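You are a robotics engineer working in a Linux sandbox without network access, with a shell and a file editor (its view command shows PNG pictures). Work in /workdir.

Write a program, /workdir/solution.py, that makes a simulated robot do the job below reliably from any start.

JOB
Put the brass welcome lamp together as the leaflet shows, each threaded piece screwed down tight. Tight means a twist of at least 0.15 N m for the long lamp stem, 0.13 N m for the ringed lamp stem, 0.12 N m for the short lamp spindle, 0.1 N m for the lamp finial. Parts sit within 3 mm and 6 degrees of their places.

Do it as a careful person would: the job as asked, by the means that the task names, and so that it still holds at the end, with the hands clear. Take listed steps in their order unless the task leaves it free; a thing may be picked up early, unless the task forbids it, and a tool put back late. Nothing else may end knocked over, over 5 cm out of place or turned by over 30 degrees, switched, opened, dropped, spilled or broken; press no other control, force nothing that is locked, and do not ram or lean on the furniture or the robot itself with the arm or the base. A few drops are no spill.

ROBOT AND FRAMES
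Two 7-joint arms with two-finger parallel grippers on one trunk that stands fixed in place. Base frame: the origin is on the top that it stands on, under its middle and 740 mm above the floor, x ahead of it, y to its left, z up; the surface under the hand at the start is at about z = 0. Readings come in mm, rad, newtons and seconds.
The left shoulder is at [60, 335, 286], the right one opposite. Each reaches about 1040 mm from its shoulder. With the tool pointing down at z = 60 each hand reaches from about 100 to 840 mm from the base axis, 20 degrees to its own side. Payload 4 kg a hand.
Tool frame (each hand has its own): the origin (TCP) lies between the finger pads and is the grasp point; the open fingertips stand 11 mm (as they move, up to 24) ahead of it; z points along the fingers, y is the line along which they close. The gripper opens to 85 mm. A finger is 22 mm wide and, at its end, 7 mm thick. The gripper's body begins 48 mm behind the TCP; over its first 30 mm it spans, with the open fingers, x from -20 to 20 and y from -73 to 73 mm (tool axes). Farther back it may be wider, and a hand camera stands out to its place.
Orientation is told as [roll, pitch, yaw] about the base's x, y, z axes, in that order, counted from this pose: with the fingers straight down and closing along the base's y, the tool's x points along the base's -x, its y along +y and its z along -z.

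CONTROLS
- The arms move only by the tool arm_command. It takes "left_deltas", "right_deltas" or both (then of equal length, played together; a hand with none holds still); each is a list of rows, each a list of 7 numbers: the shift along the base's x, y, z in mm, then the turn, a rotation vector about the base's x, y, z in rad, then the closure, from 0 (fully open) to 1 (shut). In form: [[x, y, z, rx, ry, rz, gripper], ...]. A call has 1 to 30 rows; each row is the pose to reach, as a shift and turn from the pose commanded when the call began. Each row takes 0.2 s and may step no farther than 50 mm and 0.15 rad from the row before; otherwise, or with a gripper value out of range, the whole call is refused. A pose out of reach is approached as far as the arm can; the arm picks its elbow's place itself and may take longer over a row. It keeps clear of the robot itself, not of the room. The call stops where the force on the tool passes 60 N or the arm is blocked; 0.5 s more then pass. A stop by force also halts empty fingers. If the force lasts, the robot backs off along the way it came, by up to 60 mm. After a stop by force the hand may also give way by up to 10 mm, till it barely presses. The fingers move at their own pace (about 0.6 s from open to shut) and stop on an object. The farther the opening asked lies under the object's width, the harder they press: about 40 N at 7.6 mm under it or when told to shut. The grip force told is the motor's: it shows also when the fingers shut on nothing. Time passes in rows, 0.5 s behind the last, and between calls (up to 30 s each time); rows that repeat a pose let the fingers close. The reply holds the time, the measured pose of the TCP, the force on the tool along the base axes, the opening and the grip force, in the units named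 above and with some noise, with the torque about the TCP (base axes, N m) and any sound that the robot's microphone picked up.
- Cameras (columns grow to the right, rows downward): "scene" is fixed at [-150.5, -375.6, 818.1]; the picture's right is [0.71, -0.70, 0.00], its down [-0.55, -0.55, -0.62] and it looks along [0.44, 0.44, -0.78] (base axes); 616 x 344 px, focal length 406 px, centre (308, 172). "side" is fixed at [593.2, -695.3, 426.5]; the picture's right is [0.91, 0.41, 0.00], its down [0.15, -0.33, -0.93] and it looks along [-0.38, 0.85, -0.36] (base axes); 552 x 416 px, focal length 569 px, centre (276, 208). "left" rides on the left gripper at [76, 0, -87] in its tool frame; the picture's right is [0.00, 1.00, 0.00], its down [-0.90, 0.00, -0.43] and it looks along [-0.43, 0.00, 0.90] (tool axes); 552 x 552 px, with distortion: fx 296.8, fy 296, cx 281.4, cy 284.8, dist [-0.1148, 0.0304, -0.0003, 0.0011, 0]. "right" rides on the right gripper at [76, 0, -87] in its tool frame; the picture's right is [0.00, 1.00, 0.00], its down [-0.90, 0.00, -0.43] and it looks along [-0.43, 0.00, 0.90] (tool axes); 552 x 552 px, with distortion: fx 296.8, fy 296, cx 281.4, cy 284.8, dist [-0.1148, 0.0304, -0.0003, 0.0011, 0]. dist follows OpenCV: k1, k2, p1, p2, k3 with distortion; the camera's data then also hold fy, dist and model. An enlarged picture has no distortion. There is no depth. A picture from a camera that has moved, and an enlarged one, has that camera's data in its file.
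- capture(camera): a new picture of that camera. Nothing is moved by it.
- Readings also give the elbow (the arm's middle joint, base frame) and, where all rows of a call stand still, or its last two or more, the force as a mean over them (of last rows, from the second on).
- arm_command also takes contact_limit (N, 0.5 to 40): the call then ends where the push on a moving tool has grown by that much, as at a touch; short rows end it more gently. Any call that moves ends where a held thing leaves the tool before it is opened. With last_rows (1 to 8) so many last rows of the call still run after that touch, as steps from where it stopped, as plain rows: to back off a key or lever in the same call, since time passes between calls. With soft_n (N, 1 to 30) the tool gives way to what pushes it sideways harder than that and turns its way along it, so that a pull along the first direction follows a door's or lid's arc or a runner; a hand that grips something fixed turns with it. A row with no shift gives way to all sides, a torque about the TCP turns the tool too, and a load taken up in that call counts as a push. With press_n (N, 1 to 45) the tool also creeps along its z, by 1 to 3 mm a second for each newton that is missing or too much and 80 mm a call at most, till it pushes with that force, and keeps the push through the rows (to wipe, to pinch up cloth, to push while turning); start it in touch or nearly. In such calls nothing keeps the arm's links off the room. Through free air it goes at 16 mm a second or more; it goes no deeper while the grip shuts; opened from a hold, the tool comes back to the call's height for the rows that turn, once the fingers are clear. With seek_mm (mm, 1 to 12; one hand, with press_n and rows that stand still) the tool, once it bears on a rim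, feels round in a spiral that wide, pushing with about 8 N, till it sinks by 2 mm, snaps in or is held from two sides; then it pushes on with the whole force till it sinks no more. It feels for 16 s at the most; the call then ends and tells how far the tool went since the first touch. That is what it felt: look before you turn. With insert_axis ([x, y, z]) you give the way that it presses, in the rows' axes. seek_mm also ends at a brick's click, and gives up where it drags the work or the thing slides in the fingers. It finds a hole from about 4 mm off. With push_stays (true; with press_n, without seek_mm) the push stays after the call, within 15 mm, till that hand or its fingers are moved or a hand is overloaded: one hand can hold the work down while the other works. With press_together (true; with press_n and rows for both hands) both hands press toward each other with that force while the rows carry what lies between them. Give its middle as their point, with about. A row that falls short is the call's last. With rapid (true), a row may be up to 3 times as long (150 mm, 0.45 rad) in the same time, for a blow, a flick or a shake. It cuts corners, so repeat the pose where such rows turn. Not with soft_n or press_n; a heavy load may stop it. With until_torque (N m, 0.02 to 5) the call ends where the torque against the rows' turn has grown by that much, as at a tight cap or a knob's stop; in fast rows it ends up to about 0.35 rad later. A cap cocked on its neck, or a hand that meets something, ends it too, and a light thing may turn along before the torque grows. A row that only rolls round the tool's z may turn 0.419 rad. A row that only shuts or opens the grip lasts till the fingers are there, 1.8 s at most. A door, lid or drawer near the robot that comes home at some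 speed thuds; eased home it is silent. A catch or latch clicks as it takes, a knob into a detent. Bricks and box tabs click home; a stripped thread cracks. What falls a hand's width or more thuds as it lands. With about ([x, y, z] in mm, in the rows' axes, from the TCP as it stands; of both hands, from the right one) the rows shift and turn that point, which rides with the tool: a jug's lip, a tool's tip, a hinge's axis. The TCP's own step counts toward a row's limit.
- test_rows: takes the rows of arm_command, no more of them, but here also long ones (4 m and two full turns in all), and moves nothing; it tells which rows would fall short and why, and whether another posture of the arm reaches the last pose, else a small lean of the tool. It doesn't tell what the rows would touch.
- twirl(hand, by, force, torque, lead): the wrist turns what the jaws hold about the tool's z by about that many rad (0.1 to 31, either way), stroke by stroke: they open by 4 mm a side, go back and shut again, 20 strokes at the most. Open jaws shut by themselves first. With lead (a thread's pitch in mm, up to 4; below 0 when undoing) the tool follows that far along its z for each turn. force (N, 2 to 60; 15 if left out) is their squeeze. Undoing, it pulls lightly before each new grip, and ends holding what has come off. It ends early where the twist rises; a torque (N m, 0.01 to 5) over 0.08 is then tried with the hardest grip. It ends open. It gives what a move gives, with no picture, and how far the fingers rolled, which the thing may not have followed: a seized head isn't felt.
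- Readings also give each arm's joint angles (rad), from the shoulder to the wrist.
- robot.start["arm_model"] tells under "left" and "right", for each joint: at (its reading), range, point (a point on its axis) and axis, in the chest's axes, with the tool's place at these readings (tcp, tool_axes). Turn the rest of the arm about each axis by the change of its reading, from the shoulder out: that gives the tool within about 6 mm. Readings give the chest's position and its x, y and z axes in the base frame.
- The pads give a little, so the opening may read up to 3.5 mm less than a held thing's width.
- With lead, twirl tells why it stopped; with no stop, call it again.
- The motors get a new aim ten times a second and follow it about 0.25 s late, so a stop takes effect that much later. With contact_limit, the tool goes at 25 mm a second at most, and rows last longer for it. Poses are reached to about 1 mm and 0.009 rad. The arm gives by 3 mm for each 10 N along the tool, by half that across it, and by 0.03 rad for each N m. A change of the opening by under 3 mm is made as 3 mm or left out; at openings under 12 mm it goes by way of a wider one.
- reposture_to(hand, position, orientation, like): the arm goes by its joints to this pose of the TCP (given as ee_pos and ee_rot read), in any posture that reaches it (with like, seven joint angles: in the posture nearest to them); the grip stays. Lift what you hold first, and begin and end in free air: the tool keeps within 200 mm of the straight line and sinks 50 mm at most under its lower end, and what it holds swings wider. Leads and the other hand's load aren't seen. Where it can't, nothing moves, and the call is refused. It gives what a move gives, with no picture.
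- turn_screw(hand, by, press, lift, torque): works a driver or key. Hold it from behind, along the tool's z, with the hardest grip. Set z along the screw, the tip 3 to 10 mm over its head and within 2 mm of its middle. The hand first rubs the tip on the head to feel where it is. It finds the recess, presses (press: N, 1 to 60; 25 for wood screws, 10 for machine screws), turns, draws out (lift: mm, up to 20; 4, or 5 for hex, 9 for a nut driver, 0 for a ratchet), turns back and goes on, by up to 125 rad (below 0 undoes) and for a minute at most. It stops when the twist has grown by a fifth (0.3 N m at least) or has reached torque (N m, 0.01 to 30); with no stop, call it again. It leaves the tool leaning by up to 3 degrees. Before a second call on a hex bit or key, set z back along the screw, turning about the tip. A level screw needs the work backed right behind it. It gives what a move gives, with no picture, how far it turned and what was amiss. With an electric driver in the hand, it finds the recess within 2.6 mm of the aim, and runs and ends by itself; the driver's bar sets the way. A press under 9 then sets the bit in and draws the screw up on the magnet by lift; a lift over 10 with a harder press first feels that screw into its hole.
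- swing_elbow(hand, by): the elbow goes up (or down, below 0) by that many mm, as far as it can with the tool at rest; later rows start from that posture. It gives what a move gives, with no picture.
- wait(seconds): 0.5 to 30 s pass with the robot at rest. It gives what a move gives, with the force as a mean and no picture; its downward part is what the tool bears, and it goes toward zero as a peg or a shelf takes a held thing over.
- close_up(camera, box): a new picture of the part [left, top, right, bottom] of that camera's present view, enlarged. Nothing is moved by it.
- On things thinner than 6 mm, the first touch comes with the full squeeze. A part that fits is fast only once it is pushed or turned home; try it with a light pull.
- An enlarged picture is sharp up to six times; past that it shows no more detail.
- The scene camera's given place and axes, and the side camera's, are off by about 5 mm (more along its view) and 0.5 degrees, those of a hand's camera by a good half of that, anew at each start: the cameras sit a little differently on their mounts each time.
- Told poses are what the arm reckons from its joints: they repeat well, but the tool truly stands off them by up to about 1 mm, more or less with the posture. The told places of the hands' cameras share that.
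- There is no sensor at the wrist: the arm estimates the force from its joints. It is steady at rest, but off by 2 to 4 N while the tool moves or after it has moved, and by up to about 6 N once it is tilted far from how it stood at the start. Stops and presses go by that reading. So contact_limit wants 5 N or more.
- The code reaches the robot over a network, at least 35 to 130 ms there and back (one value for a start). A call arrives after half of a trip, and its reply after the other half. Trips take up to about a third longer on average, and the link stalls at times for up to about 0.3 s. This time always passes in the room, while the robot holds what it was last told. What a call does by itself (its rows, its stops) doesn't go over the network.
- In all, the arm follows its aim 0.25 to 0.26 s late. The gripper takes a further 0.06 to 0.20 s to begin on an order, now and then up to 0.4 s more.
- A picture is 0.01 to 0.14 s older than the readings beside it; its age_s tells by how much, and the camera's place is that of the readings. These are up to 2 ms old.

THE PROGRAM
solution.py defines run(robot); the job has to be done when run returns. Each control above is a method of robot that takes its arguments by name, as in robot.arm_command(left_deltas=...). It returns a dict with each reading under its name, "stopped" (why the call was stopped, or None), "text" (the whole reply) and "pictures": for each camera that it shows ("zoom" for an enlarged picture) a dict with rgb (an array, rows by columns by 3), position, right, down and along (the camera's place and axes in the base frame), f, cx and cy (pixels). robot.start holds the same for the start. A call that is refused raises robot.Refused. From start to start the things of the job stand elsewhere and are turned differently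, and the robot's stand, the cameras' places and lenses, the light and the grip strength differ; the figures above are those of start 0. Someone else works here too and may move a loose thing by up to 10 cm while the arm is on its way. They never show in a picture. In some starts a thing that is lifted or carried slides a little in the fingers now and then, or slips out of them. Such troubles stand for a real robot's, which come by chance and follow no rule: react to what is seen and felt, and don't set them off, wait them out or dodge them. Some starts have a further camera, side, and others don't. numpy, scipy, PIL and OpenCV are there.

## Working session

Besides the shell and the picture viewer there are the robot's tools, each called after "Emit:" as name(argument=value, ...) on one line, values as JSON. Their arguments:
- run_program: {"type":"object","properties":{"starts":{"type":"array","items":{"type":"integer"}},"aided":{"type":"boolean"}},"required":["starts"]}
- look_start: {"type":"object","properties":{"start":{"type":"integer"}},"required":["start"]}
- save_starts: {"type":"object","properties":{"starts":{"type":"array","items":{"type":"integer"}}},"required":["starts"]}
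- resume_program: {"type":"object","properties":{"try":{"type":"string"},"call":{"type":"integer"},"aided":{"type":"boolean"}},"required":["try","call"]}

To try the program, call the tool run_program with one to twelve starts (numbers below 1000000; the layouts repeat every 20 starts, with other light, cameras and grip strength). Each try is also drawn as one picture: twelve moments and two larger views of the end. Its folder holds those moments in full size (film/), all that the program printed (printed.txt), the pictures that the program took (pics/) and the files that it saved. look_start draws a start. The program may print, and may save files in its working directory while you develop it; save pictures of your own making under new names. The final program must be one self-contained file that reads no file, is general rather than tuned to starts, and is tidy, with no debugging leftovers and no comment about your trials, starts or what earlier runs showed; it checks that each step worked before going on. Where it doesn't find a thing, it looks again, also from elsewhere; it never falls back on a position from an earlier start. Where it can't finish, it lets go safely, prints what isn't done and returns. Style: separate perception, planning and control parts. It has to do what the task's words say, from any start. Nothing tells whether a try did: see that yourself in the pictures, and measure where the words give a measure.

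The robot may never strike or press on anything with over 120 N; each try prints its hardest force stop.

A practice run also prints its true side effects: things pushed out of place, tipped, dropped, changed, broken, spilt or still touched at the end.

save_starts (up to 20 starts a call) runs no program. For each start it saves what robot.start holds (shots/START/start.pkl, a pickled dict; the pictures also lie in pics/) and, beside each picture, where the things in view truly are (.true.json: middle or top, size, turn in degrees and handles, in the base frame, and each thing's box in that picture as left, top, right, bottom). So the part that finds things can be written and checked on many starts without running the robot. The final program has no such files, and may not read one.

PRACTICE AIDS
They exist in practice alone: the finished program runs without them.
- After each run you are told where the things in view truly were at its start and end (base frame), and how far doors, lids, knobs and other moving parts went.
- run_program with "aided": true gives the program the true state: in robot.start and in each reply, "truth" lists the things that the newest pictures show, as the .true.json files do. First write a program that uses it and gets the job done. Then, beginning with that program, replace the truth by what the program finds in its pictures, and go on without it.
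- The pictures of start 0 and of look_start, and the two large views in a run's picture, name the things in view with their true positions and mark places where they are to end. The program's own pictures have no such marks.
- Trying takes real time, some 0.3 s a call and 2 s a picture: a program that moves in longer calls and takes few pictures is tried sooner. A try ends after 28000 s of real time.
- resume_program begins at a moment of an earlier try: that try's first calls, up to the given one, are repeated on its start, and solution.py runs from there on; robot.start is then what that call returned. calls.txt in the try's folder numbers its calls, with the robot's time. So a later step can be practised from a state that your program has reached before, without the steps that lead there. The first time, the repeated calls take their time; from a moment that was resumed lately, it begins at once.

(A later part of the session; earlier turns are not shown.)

View /workdir/dev/v.png

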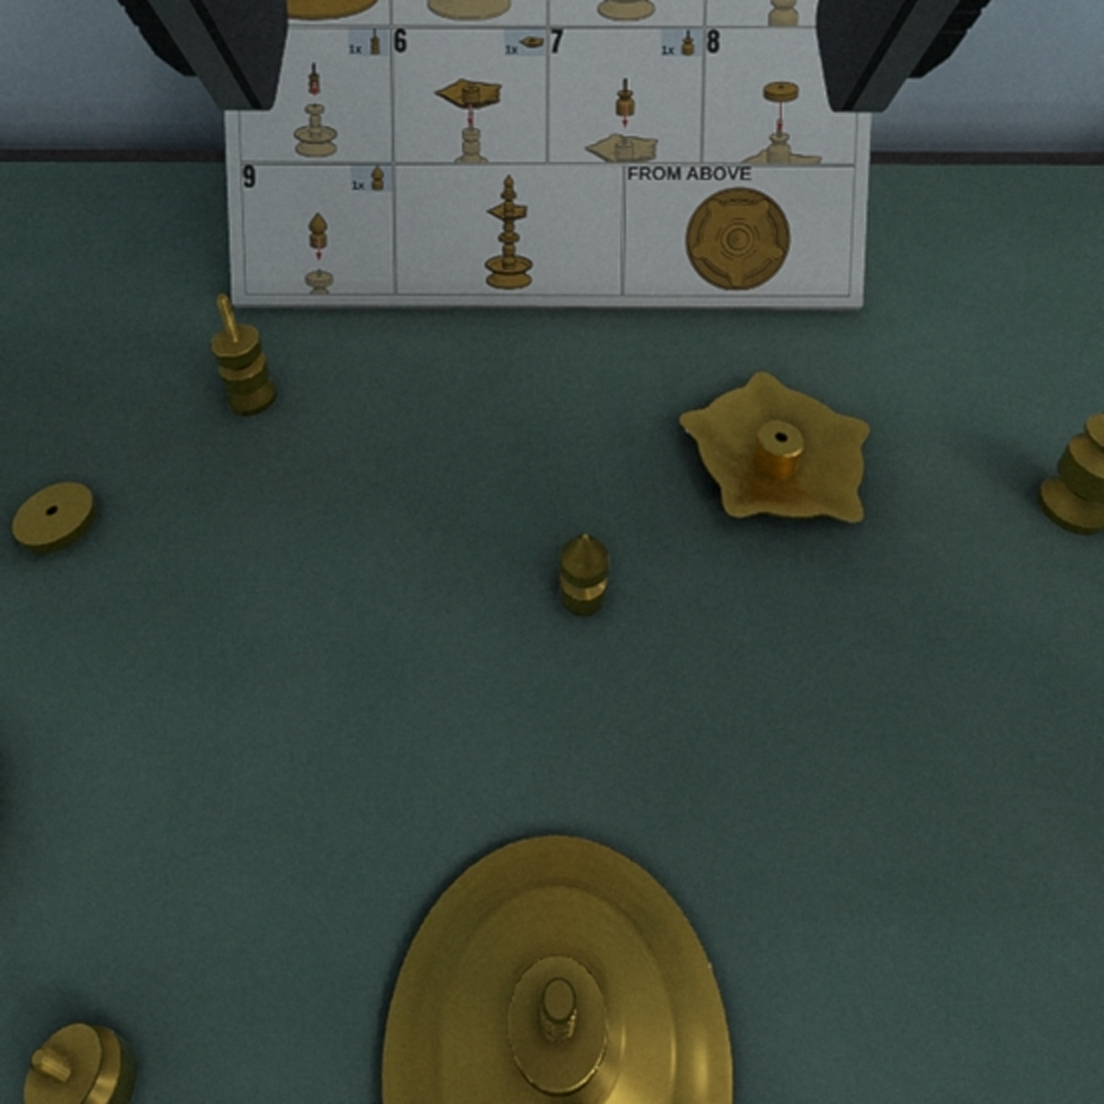

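View /workdir/runs/002_start4/film.png

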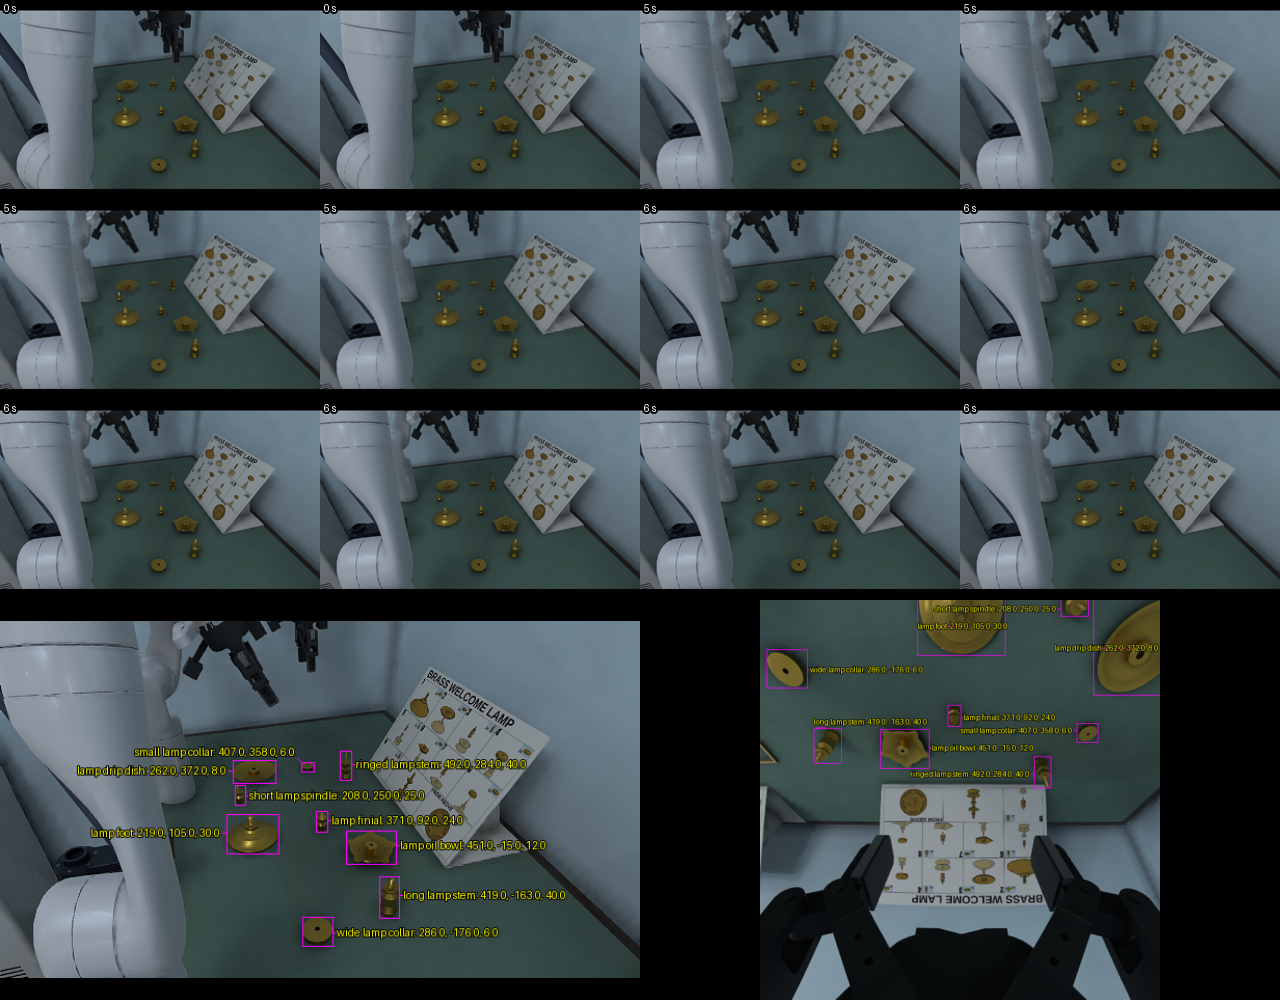

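```bash
cd /workdir; cat > dev/lib0.py <<'E'
import numpy as np, cv2, pickle, math
from scipy.spatial.transform import Rotation as Rot
def save(n,p):
    cv2.imwrite(n+'.png',p['rgb'][:,:,::-1]); pickle.dump(p,open(n+'.pkl','wb'))
class H:
    def __init__(s,robot):
        s.robot=robot; r=robot.start; s.last=r
        s.p={h:np.array(r[h+'_ee_pos'],float) for h in('left','right')}
        s.R={h:Rot.from_euler('xyz',r[h+'_ee_rot']) for h in('left','right')}
        s.g={'left':0,'right':0}
    def move(s,h,p=None,rpy=None,g=None,step=40,**kw):
        p=s.p[h] if p is None else np.array(p,float)
        R=s.R[h] if rpy is None else (rpy if isinstance(rpy,Rot) else Rot.from_euler('xyz',rpy))
        g=s.g[h] if g is None else g
        d=p-s.p[h]; w=(R*s.R[h].inv()).as_rotvec()
        n=max(1,math.ceil(np.linalg.norm(d)/step),math.ceil(np.linalg.norm(w)/0.14))
        rows=[[*(d*(i+1)/n),*(w*(i+1)/n),g] for i in range(n)]
        rows=[[float(x) for x in r] for r in rows]
        r=s.robot.arm_command(**{h+'_deltas':rows},**kw)
        s.p[h]=p; s.R[h]=R; s.g[h]=g; s.last=r
        if r['stopped']:
            print('STOP',r['stopped']); s.p[h]=np.array(r[h+'_ee_pos'],float); s.R[h]=Rot.from_euler('xyz',r[h+'_ee_rot'])
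        return r
def proj(p,X):
    d=np.asarray(X,float)-p['position']; z=d@p['along']; x=d@p['right']/z; y=d@p['down']/z
    if 'dist' in p:
        k1,k2,p1,p2,k3=p['dist']; r2=x*x+y*y; k=1+k1*r2+k2*r2*r2
        x,y=x*k+2*p1*x*y+p2*(r2+2*x*x), y*k+p1*(r2+2*y*y)+2*p2*x*y
    return np.stack([p['f']*x+p['cx'],p.get('fy',p['f'])*y+p['cy']],-1)
E
cat dev/lib0.py > solution.py; cat >> solution.py <<'E'
def run(robot):
    h=H(robot)
    h.move('left',[400,500,350])
    h.move('right',[400,110,330],[0,-0.6,0])
    h.move('right',[420,110,330],[0,-0.75,0])
    r=robot.capture(camera='right'); p=r['pictures']['right']; save('r1',p)
    for k,(y,z) in enumerate([(y,z) for z in(190,125,50) for y in (260,160,60,-40)]):
        x=665-96+z*193/265
        c=proj(p,[x,y,z])
        r=robot.close_up(camera='right',box=[int(c[0]-50),int(c[1]-50),int(c[0]+50),int(c[1]+50)]); save(f'z{k}',r['pictures']['zoom'])
E
```

```text
(no output)
```

Emit:
run_program(starts=[4])

```text
start 4: the program ran to its end; ended at 6 s after 16 calls; force stops 0; side effects: none; picture: runs/003_start4/film.png
truly, at the start (base frame, mm): lamp foot middle [219.0, 105.0, 30.0], turned 52.0 degrees; lamp drip dish middle [262.0, 372.0, 8.0], turned 43.0 degrees; wide lamp collar middle [286.0, -176.0, 6.0], turned -59.0 degrees; lamp oil bowl middle [451.0, -15.0, 12.0], turned 87.0 degrees; small lamp collar middle [407.0, 358.0, 6.0], turned 99.0 degrees; long lamp stem middle [419.0, -163.0, 40.0], turned -76.0 degrees; ringed lamp stem middle [492.0, 284.0, 40.0], turned -62.0 degrees; short lamp spindle middle [208.0, 250.0, 25.0], turned -147.0 degrees; lamp finial middle [371.0, 92.0, 24.0], turned 109.0 degrees; lamp leaflet middle [665.0, 110.0, 133.0], turned -90.0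 degrees; bell push module middle [360.0, -340.0, 17.0], turned -90.0 degrees
truly, at the end (base frame, mm): lamp foot middle [219.0, 105.0, 30.0], turned 52.0 degrees; lamp drip dish middle [262.0, 372.0, 8.0], turned 43.0 degrees; wide lamp collar middle [286.0, -176.0, 6.0], turned -59.0 degrees; lamp oil bowl middle [451.0, -15.0, 12.0], turned 87.0 degrees; small lamp collar middle [407.0, 358.0, 6.0], turned 99.0 degrees; long lamp stem middle [419.0, -163.0, 40.0], turned -76.0 degrees; ringed lamp stem middle [492.0, 284.0, 40.0], turned -62.0 degrees; short lamp spindle middle [208.0, 250.0, 25.0], turned -147.0 degrees; lamp finial middle [371.0, 92.0, 24.0], turned 109.0 degrees; lamp leaflet middle [665.0, 110.0, 133.0], turned -90.0 degrees
```

```bash
cd /workdir; python3 -c "
import cv2,numpy as np
d='runs/003_start4/'
ims=[cv2.resize(cv2.imread(d+f'z{k}.png')[::-1,::-1],(480,480),interpolation=cv2.INTER_AREA) for k in range(12)]
cv2.imwrite('dev/v.png',np.vstack([np.hstack(ims[r*4:r*4+4]) for r in range(3)]))"
```

```text
(no output)
```

View /workdir/dev/v.png

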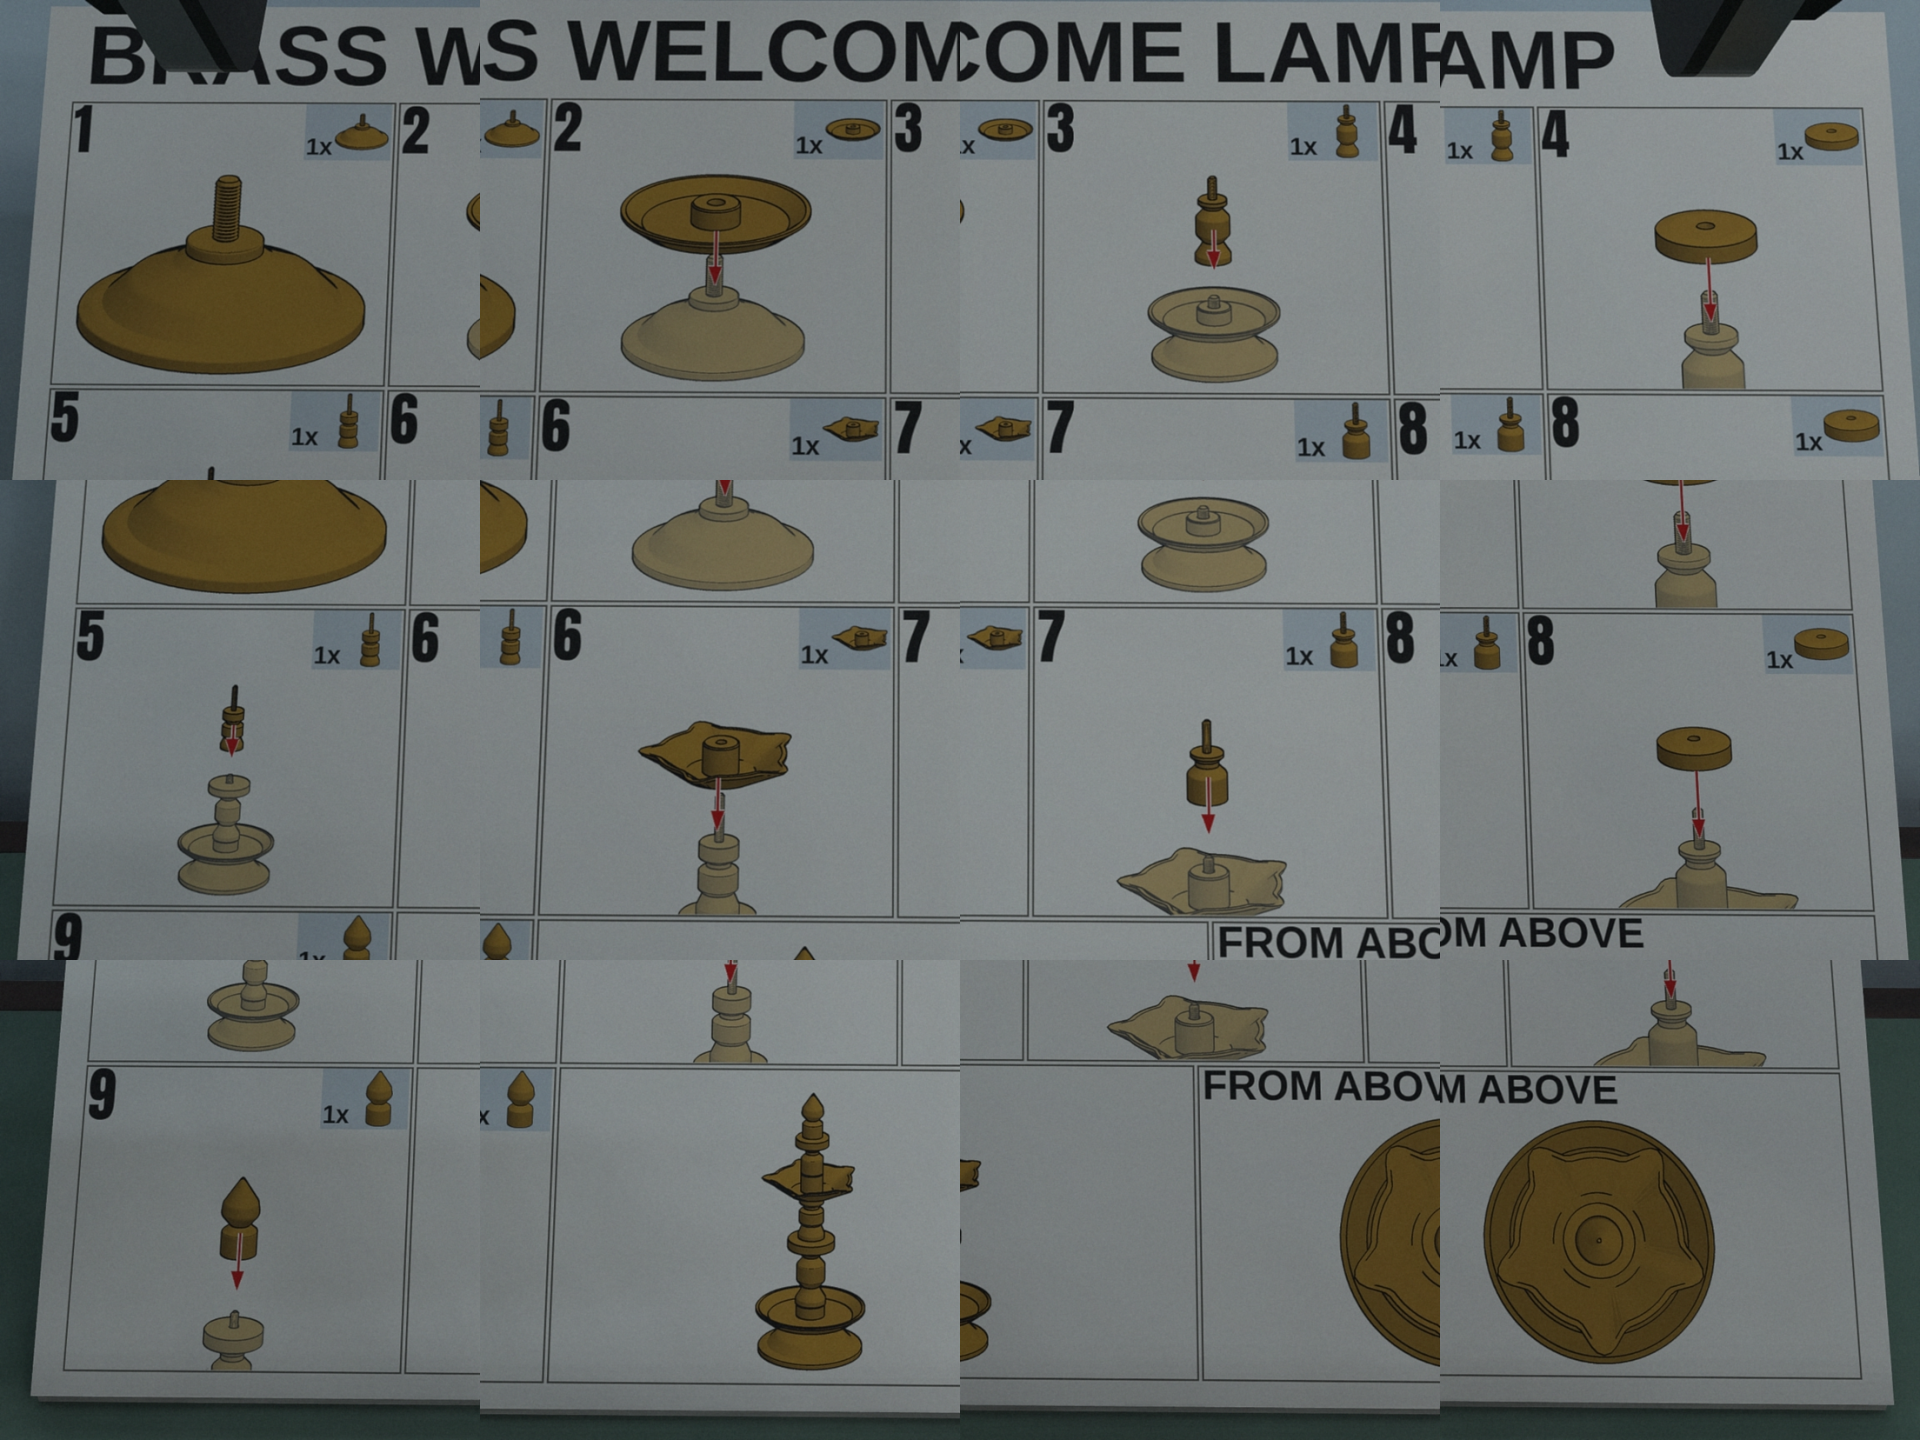

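```bash
cd /workdir; cat >> dev/lib0.py <<'E'
FL=np.diag([-1.,1,-1])
def truth(r): return {t['name']:t for t in r['truth']}
def zoom(robot,cam,p,X,half):
    c=proj(p,X)
    return robot.close_up(camera=cam,box=[int(c[0]-half),int(c[1]-half),int(c[0]+half),int(c[1]+half)])['pictures']['zoom']
def tcp_for_cam(C,rpy):
    R=Rot.from_euler('xyz',rpy).as_matrix()@FL
    return np.array(C,float)-R@np.array([76,0,-87.])
E
cat dev/lib0.py > solution.py; cat >> solution.py <<'E'
def run(robot):
    h=H(robot)
    T=truth(robot.start)
    h.move('left',[400,550,350])
    for n,t in T.items():
        if 'lamp' not in n or 'leaf' in n: continue
        c=np.array(t['centre'])
        if c[1]>200: hand='left'; other='right'; h.move('right',[350,-400,350],[0,0,0])
        else: hand='right'; h.move('left',[400,550,350],[0,0,0])
        for k,(dx,z,pitch) in enumerate([(-170,130,-0.6),(-60,220,0)]):
            rpy=[0,pitch,0]
            C=np.array([max(c[0]+dx,130),c[1],z+30])
            P=tcp_for_cam(C,rpy)
            h.move(hand,[h.p[hand][0],h.p[hand][1],250])
            h.move(hand,[P[0],P[1],250],rpy)
            h.move(hand,P)
            p=robot.capture(camera=hand)['pictures'][hand]
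            d=np.linalg.norm(c-p['position'])
            half=max(46,0.6*max(t['size'])*297/d)
            save(n.replace(' ','_')+f'_{k}',zoom(robot,hand,p,c,half))
        h.move(hand,[h.p[hand][0],h.p[hand][1],250])
    h.move('left',[400,550,350],[0,0,0])
    h.move('right',[330,-60,250],[0,0,0])
    for g in (0,0.2,0.4,0.55,0.7,0.8,1.0):
        h.move('right',[330,-60,35],g=g)
        r=h.move('right',[330,-60,5],step=2,contact_limit=6)
        r=robot.wait(seconds=0.5)
        print(g,r['right_grip_width'],r['right_ee_pos'],r['right_contact_force'])
    h.move('right',[330,-60,250])
E
```

```text
(no output)
```

Emit:
run_program(starts=[4], aided=true)

```text
start 4: the program crashed; ended at 103 s after 91 calls; force stops 0; side effects: none; picture: runs/004_start4/film.png
truly, at the start (base frame, mm): lamp foot middle [219.0, 105.0, 30.0], turned 52.0 degrees; lamp drip dish middle [262.0, 372.0, 8.0], turned 43.0 degrees; wide lamp collar middle [286.0, -176.0, 6.0], turned -59.0 degrees; lamp oil bowl middle [451.0, -15.0, 12.0], turned 87.0 degrees; small lamp collar middle [407.0, 358.0, 6.0], turned 99.0 degrees; long lamp stem middle [419.0, -163.0, 40.0], turned -76.0 degrees; ringed lamp stem middle [492.0, 284.0, 40.0], turned -62.0 degrees; short lamp spindle middle [208.0, 250.0, 25.0], turned -147.0 degrees; lamp finial middle [371.0, 92.0, 24.0], turned 109.0 degrees; lamp leaflet middle [665.0, 110.0, 133.0], turned -90.0 degrees; bell push module middle [360.0, -340.0, 17.0], turned -90.0 degrees
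truly, at the end (base frame, mm): lamp foot middle [219.0, 105.0, 30.0], turned 52.0 degrees; lamp drip dish middle [262.0, 372.0, 8.0], turned 43.0 degrees; wide lamp collar middle [286.0, -176.0, 6.0], turned -59.0 degrees; lamp oil bowl middle [451.0, -15.0, 12.0], turned 87.0 degrees; small lamp collar middle [407.0, 358.0, 6.0], turned 99.0 degrees; long lamp stem middle [419.0, -163.0, 40.0], turned -76.0 degrees; ringed lamp stem middle [492.0, 284.0, 40.0], turned -62.0 degrees; short lamp spindle middle [208.0, 250.0, 25.0], turned -147.0 degrees; lamp finial middle [371.0, 92.0, 24.0], turned 109.0 degrees; bell push module middle [360.0, -340.0, 17.0], turned -90.0 degrees; switch module middle [270.0, -340.0, 17.0], turned -90.0 degrees; pilot light module middle [360.0, -410.0, 16.0], turned -90.0 degrees; cover frame middle [455.0, -410.0, 4.0], turned -90.0 degrees; switch module middle [270.0, -410.0, 17.0], turned -90.0 degrees; fuse holder module middle [360.0, -480.0, 18.0], turned -90.0 degrees; switch module middle [270.0, -480.0, 17.0], turned -90.0 degrees
Traceback (most recent call last):
  File "solution.py", line 57, in run
    save(n.replace(' ','_')+f'_{k}',zoom(robot,hand,p,c,half))
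                                    ~~~~^^^^^^^^^^^^^^^^^^^^^
  File "solution.py", line 34, in zoom
    return robot.close_up(camera=cam,box=[int(c[0]-half),int(c[1]-half),int(c[0]+half),int(c[1]+half)])['pictures']['zoom']
           ~~~~~~~~~~~~~~^^^^^^^^^^^^^^^^^^^^^^^^^^^^^^^^^^^^^^^^^^^^^^^^^^^^^^^^^^^^^^^^^^^^^^^^^^^^^^
Refused: -21 is not a number from 0 to 552
```

```bash
cd /workdir; ls runs/004_start4/*.png; cat > dev/mont.py <<'E'
import cv2,numpy as np,sys
out,cols,size,flip=sys.argv[1],int(sys.argv[2]),int(sys.argv[3]),int(sys.argv[4])
ims=[]
for f in sys.argv[5:]:
    a=cv2.imread(f)
    if flip: a=a[::-1,::-1]
    s=size/max(a.shape[:2]); a=cv2.resize(a,None,fx=s,fy=s,interpolation=cv2.INTER_AREA if s<1 else cv2.INTER_CUBIC)
    a=np.ascontiguousarray(a); cv2.putText(a,f.split('/')[-1][:-4],(3,14),0,0.5,(255,255,255),1)
    ims.append(a)
H=max(a.shape[0] for a in ims); W=max(a.shape[1] for a in ims)
ims=[cv2.copyMakeBorder(a,0,H-a.shape[0],0,W-a.shape[1],0) for a in ims]
while len(ims)%cols: ims.append(ims[0]*0)
cv2.imwrite(out,np.vstack([np.hstack(ims[i:i+cols]) for i in range(0,len(ims),cols)]))
E
python3 dev/mont.py dev/v.png 4 450 1 runs/004_start4/*_0.png
```

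```text
runs/004_start4/film.png
runs/004_start4/lamp_drip_dish_0.png
runs/004_start4/lamp_drip_dish_1.png
runs/004_start4/lamp_foot_0.png
runs/004_start4/lamp_foot_1.png
runs/004_start4/lamp_oil_bowl_0.png
runs/004_start4/lamp_oil_bowl_1.png
runs/004_start4/long_lamp_stem_0.png
runs/004_start4/long_lamp_stem_1.png
runs/004_start4/ringed_lamp_stem_0.png
runs/004_start4/ringed_lamp_stem_1.png
runs/004_start4/small_lamp_collar_0.png
runs/004_start4/small_lamp_collar_1.png
runs/004_start4/wide_lamp_collar_0.png
runs/004_start4/wide_lamp_collar_1.png
```

View /workdir/dev/v.png

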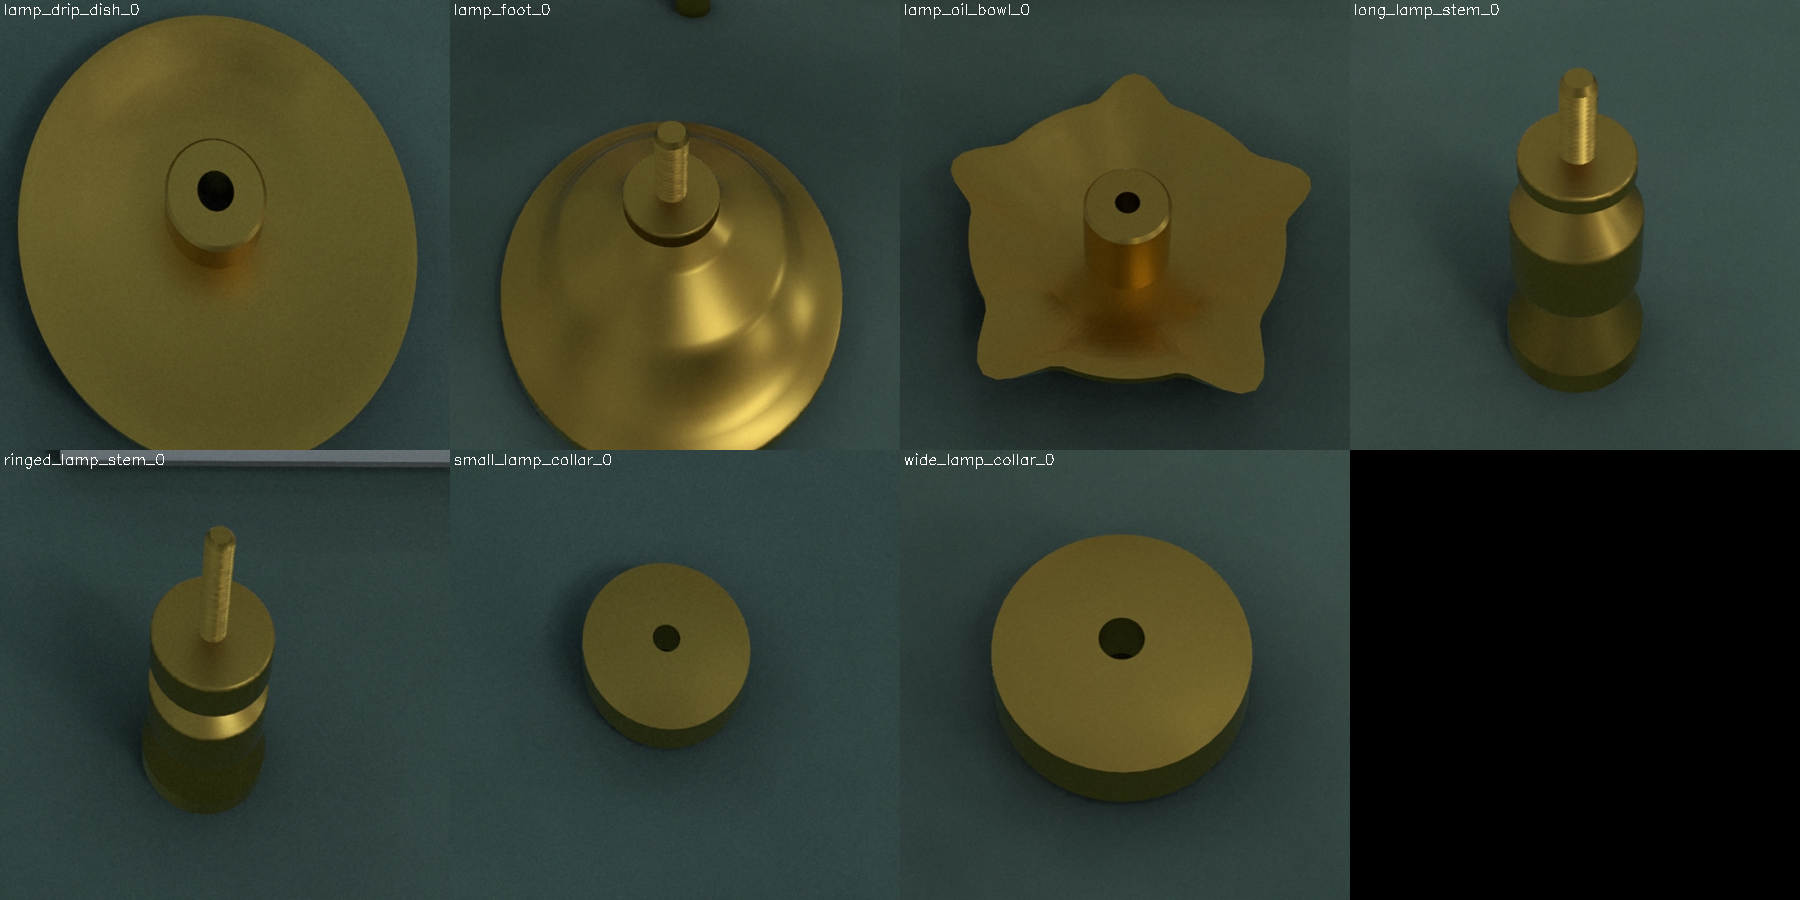

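```bash
cd /workdir; cat >> dev/lib0.py <<'E'
def zoom(robot,cam,p,X,half):
    c=proj(p,X); half=int(half); c=np.clip(c,half,552-half)
    return robot.close_up(camera=cam,box=[int(c[0]-half),int(c[1]-half),int(c[0]+half),int(c[1]+half)])['pictures']['zoom']
E
cat dev/lib0.py > solution.py; cat >> solution.py <<'E'
GZ={'lamp drip dish':31,'wide lamp collar':23,'lamp oil bowl':33,'small lamp collar':25,'long lamp stem':48,'ringed lamp stem':45,'short lamp spindle':32,'lamp finial':30,'lamp foot':52}
def run(robot):
    h=H(robot)
    T=truth(robot.start)
    h.move('left',[400,550,350])
    h.move('right',[330,-60,250],[0,0,0])
    for g in (0,0.2,0.4,0.55,0.7,0.8,1.0):
        h.move('right',[330,-60,35],g=g)
        r0=robot.wait(seconds=0.7)
        r=h.move('right',[330,-60,5],step=1.01,contact_limit=6)
        r=robot.wait(seconds=0.5)
        print(g,r['right_grip_width'],r['right_ee_pos'],r0['right_contact_force'],r['right_contact_force'])
    h.move('right',[330,-60,250],g=0)
    for n,t in T.items():
        if n not in GZ: continue
        c=np.array(t['centre'])
        hand,other,s=('left','right',1) if c[1]>200 else ('right','left',-1)
        h.move(other,[380,-s*450,300],[0,0,0])
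        h.move(hand,[c[0],c[1],250],[0,0,0],g=0.2)
        h.move(hand,[c[0],c[1],GZ[n]])
        r0=robot.wait(seconds=0.5)
        r=h.move(hand,g=1)
        r=robot.wait(seconds=0.5)
        print(n,r[hand+'_grip_width'],r[hand+'_grasp_force'],r0[hand+'_contact_force'],r[hand+'_contact_force'])
        h.move(hand,[c[0],c[1],250])
        h.move(hand,[330,100+s*50,250],[0,0,-s*np.pi/2])
        r=robot.wait(seconds=0.5)
        print('   up',r[hand+'_grip_width'],r[hand+'_grasp_force'],r[hand+'_contact_force'],r[hand+'_ee_pos'])
        X=np.array([330,100+s*50,250-GZ[n]+c[2]])
        rpy=[0,-0.95,s*np.pi/2]
        for k,dz in enumerate((0,-70)):
            P=tcp_for_cam(X+[0,-s*270,dz],rpy)
            h.move(other,P,rpy)
            p=robot.capture(camera=other)['pictures'][other]
            z=zoom(robot,other,p,X,max(46,0.6*max(t['size'])*297/240)); z['tcp']=r[hand+'_ee_pos']; z['gz']=GZ[n]
            save(n.replace(' ','_')+f'_{k}',z)
        p=robot.capture(camera=hand)['pictures'][hand]; save(n.replace(' ','_')+'_own',p)
        h.move(other,[380,-s*450,300],[0,0,0])
        h.move(hand,[c[0],c[1],250],[0,0,0])
        h.move(hand,[c[0],c[1],GZ[n]+10])
        h.move(hand,[c[0],c[1],GZ[n]],step=3)
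        h.move(hand,g=0.2)
        h.move(hand,[c[0],c[1],250])
E
```

```text
(no output)
```

Emit:
run_program(starts=[4], aided=true)

```text
start 4: the program ran to its end; ended at 377 s after 229 calls; force stops 0; side effects: none; picture: runs/005_start4/film.png
truly, at the start (base frame, mm): lamp foot middle [219.0, 105.0, 30.0], turned 52.0 degrees; lamp drip dish middle [262.0, 372.0, 8.0], turned 43.0 degrees; wide lamp collar middle [286.0, -176.0, 6.0], turned -59.0 degrees; lamp oil bowl middle [451.0, -15.0, 12.0], turned 87.0 degrees; small lamp collar middle [407.0, 358.0, 6.0], turned 99.0 degrees; long lamp stem middle [419.0, -163.0, 40.0], turned -76.0 degrees; ringed lamp stem middle [492.0, 284.0, 40.0], turned -62.0 degrees; short lamp spindle middle [208.0, 250.0, 25.0], turned -147.0 degrees; lamp finial middle [371.0, 92.0, 24.0], turned 109.0 degrees; lamp leaflet middle [665.0, 110.0, 133.0], turned -90.0 degrees; bell push module middle [360.0, -340.0, 17.0], turned -90.0 degrees
truly, at the end (base frame, mm): lamp foot middle [274.0, 99.0, 30.0], turned 51.0 degrees; lamp drip dish middle [262.0, 372.0, 8.0], turned 43.0 degrees; wide lamp collar middle [286.0, -175.0, 6.0], turned -59.0 degrees; lamp oil bowl middle [452.0, -14.0, 12.0], turned 89.0 degrees; small lamp collar middle [407.0, 358.0, 6.0], turned 99.0 degrees; long lamp stem middle [419.0, -162.0, 40.0], turned -75.0 degrees; ringed lamp stem middle [492.0, 284.0, 40.0], turned -62.0 degrees; short lamp spindle middle [208.0, 250.0, 25.0], turned -147.0 degrees; lamp finial middle [372.0, 93.0, 24.0], turned 109.0 degrees; lamp leaflet middle [665.0, 110.0, 133.0], turned -90.0 degrees
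ged by as much as was asked; the commanded pose now lies on the row's line, as far along as the tool got
0.2 68.0 [330.5, -60.2, 16.7] [1.3, 0.3, -1.5] [0.2, 0.9, -0.9]
STOP stopped in row 19 (right hand): the force on the tool changed by as much as was asked; the commanded pose now lies on the row's line, as far along as the tool got
0.4 51.2 [329.7, -59.7, 20.7] [0.8, 0.4, -1.5] [1.4, -0.2, -1.3]
STOP stopped in row 16 (right hand): the force on the tool changed by as much as was asked; the commanded pose now lies on the row's line, as far along as the tool got
0.55 38.0 [329.9, -60.2, 22.6] [1.5, 0.6, -2.3] [2.7, -1.6, -0.4]
STOP stopped in row 16 (right hand): the force on the tool changed by as much as was asked; the commanded pose now lies on the row's line, as far along as the tool got
0.7 25.2 [330.1, -60.0, 23.8] [1.7, -0.5, -1.1] [1.5, -1.0, -1.4]
STOP stopped in row 14 (right hand): the force on the tool changed by as much as was asked; the commanded pose now lies on the row's line, as far along as the tool got
0.8 17.2 [330.2, -59.8, 24.1] [2.0, -0.3, -3.0] [1.1, 0.1, -1.6]
STOP stopped in row 13 (right hand): the force on the tool changed by as much as was asked; the commanded pose now lies on the row's line, as far along as the tool got
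1.0 0.0 [330.3, -59.7, 23.9] [1.3, -0.5, -2.6] [-0.2, -0.2, -1.2]
lamp foot 0.0 24.7 [0.6, -0.3, -1.4] [0.6, -0.3, -1.2]
   up 0.0 24.7 [1.5, 0.4, -1.8] [330.3, 50.0, 249.4]
STOP stopped in row 2 (left hand): the arm was blocked (upper arm on something outside); the commanded pose is now the measured one
lamp drip dish 0.0 25.8 [-0.8, 0.2, 0.3] [-0.8, 0.4, 0.4]
   up 0.0 25.5 [-0.7, 0.8, -1.1] [331.6, 150.7, 323.8]
wide lamp collar 50.1 33.0 [1.7, -0.5, -1.4] [1.4, -0.3, -1.3]
   up 50.1 33.0 [0.5, -1.7, -3.2] [330.0, 50.4, 249.5]
lamp oil bowl 22.8 32.6 [-0.5, -1.0, -1.8] [-1.1, -1.6, 1.0]
   up 22.8 33.0 [1.5, 0.0, -1.0] [330.1, 50.3, 249.6]
small lamp collar 0.0 24.4 [-1.8, 1.4, -0.7] [-1.7, 1.5, -0.8]
   up 0.0 24.1 [-0.7, 0.7, -0.4] [331.9, 150.3, 323.7]
long lamp stem 28.9 32.9 [1.8, 0.5, -1.2] [1.9, -0.3, -1.3]
   up 28.9 32.9 [0.9, -0.3, -5.1] [330.3, 49.6, 249.9]
ringed lamp stem 0.0 24.7 [-3.5, 0.0, 0.1] [-3.7, -0.1, 0.2]
   up 0.0 25.3 [-1.0, 0.3, -1.0] [293.3, 206.6, 341.1]
short lamp spindle 0.0 23.8 [-1.8, 0.5, 0.8] [-1.9, 0.5, 0.7]
   up 0.0 24.6 [-1.2, 1.6, 0.2] [293.1, 206.7, 503.4]
lamp finial 23.1 32.9 [-0.3, -0.4, -0.7] [1.1, 0.2, -0.3]
   up 23.1 32.6 [1.1, 0.1, -2.3] [330.1, 50.2, 249.4]
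```

```bash
cd /workdir; head -8 runs/005_start4/printed.txt | cut -c1-200; grep -c . runs/005_start4/calls.txt
```

```text
STOP stopped in row 28 (right hand): the force on the tool changed by as much as was asked; the commanded pose now lies on the row's line, as far along as the tool got
0 85.2 [329.9, -59.7, 11.0] [0.6, 0.1, -0.9] [0.3, 0.7, 0.1]
STOP stopped in row 23 (right hand): the force on the tool changed by as much as was asked; the commanded pose now lies on the row's line, as far along as the tool got
0.2 68.0 [330.5, -60.2, 16.7] [1.3, 0.3, -1.5] [0.2, 0.9, -0.9]
STOP stopped in row 19 (right hand): the force on the tool changed by as much as was asked; the commanded pose now lies on the row's line, as far along as the tool got
0.4 51.2 [329.7, -59.7, 20.7] [0.8, 0.4, -1.5] [1.4, -0.2, -1.3]
STOP stopped in row 16 (right hand): the force on the tool changed by as much as was asked; the commanded pose now lies on the row's line, as far along as the tool got
0.55 38.0 [329.9, -60.2, 22.6] [1.5, 0.6, -2.3] [2.7, -1.6, -0.4]
229
```

View /workdir/runs/005_start4/film.png

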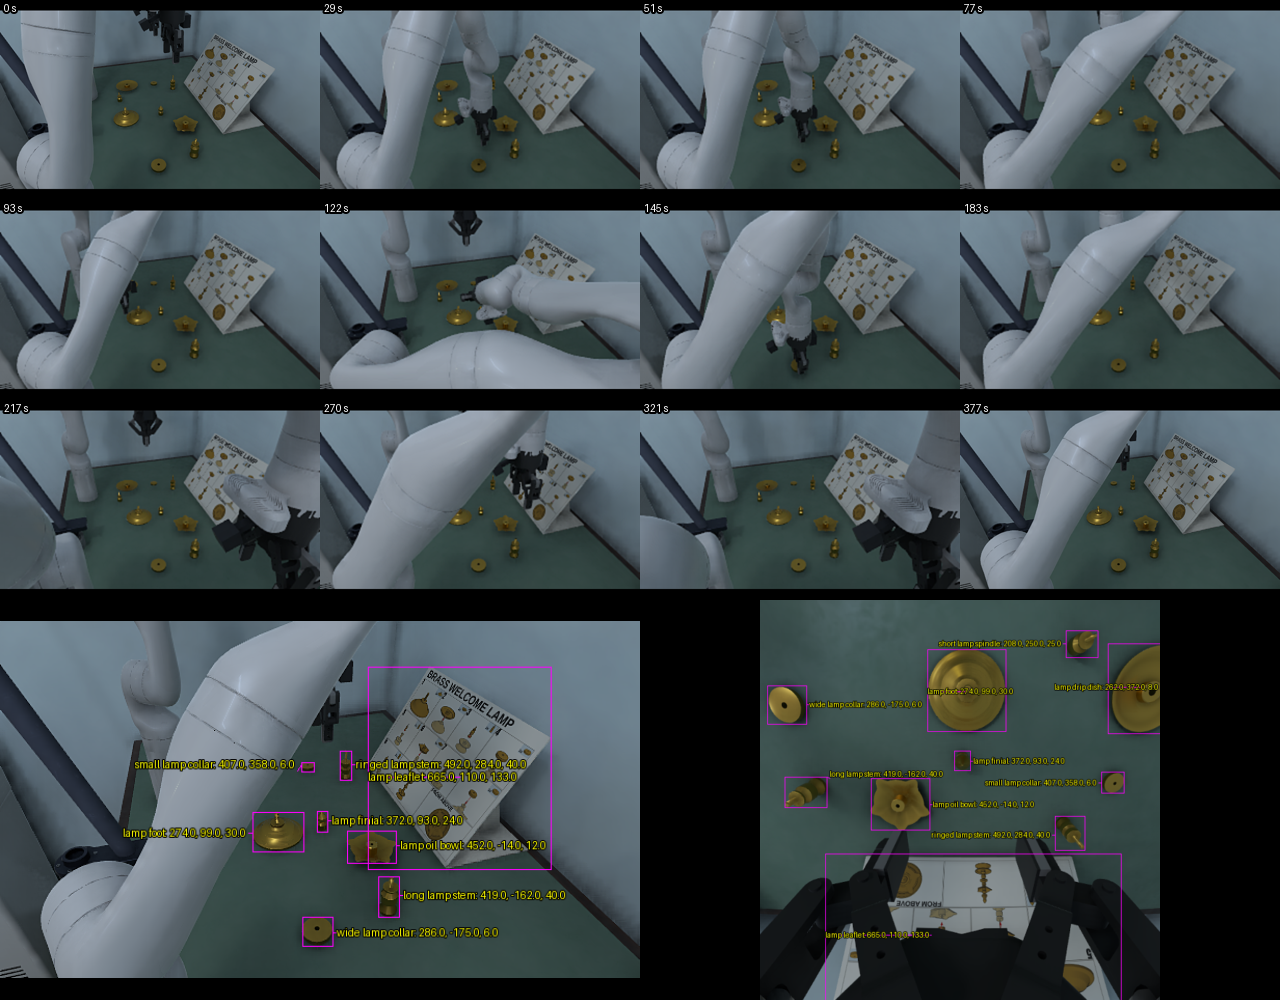

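```bash
cd /workdir; d=runs/005_start4; python3 dev/mont.py dev/v.png 4 440 0 $d/{wide_lamp_collar,lamp_oil_bowl,long_lamp_stem,lamp_finial}_0.png $d/{wide_lamp_collar,lamp_oil_bowl,long_lamp_stem,lamp_finial}_1.png $d/{wide_lamp_collar,lamp_oil_bowl,long_lamp_stem,lamp_finial}_own.png
```

```text
(no output)
```

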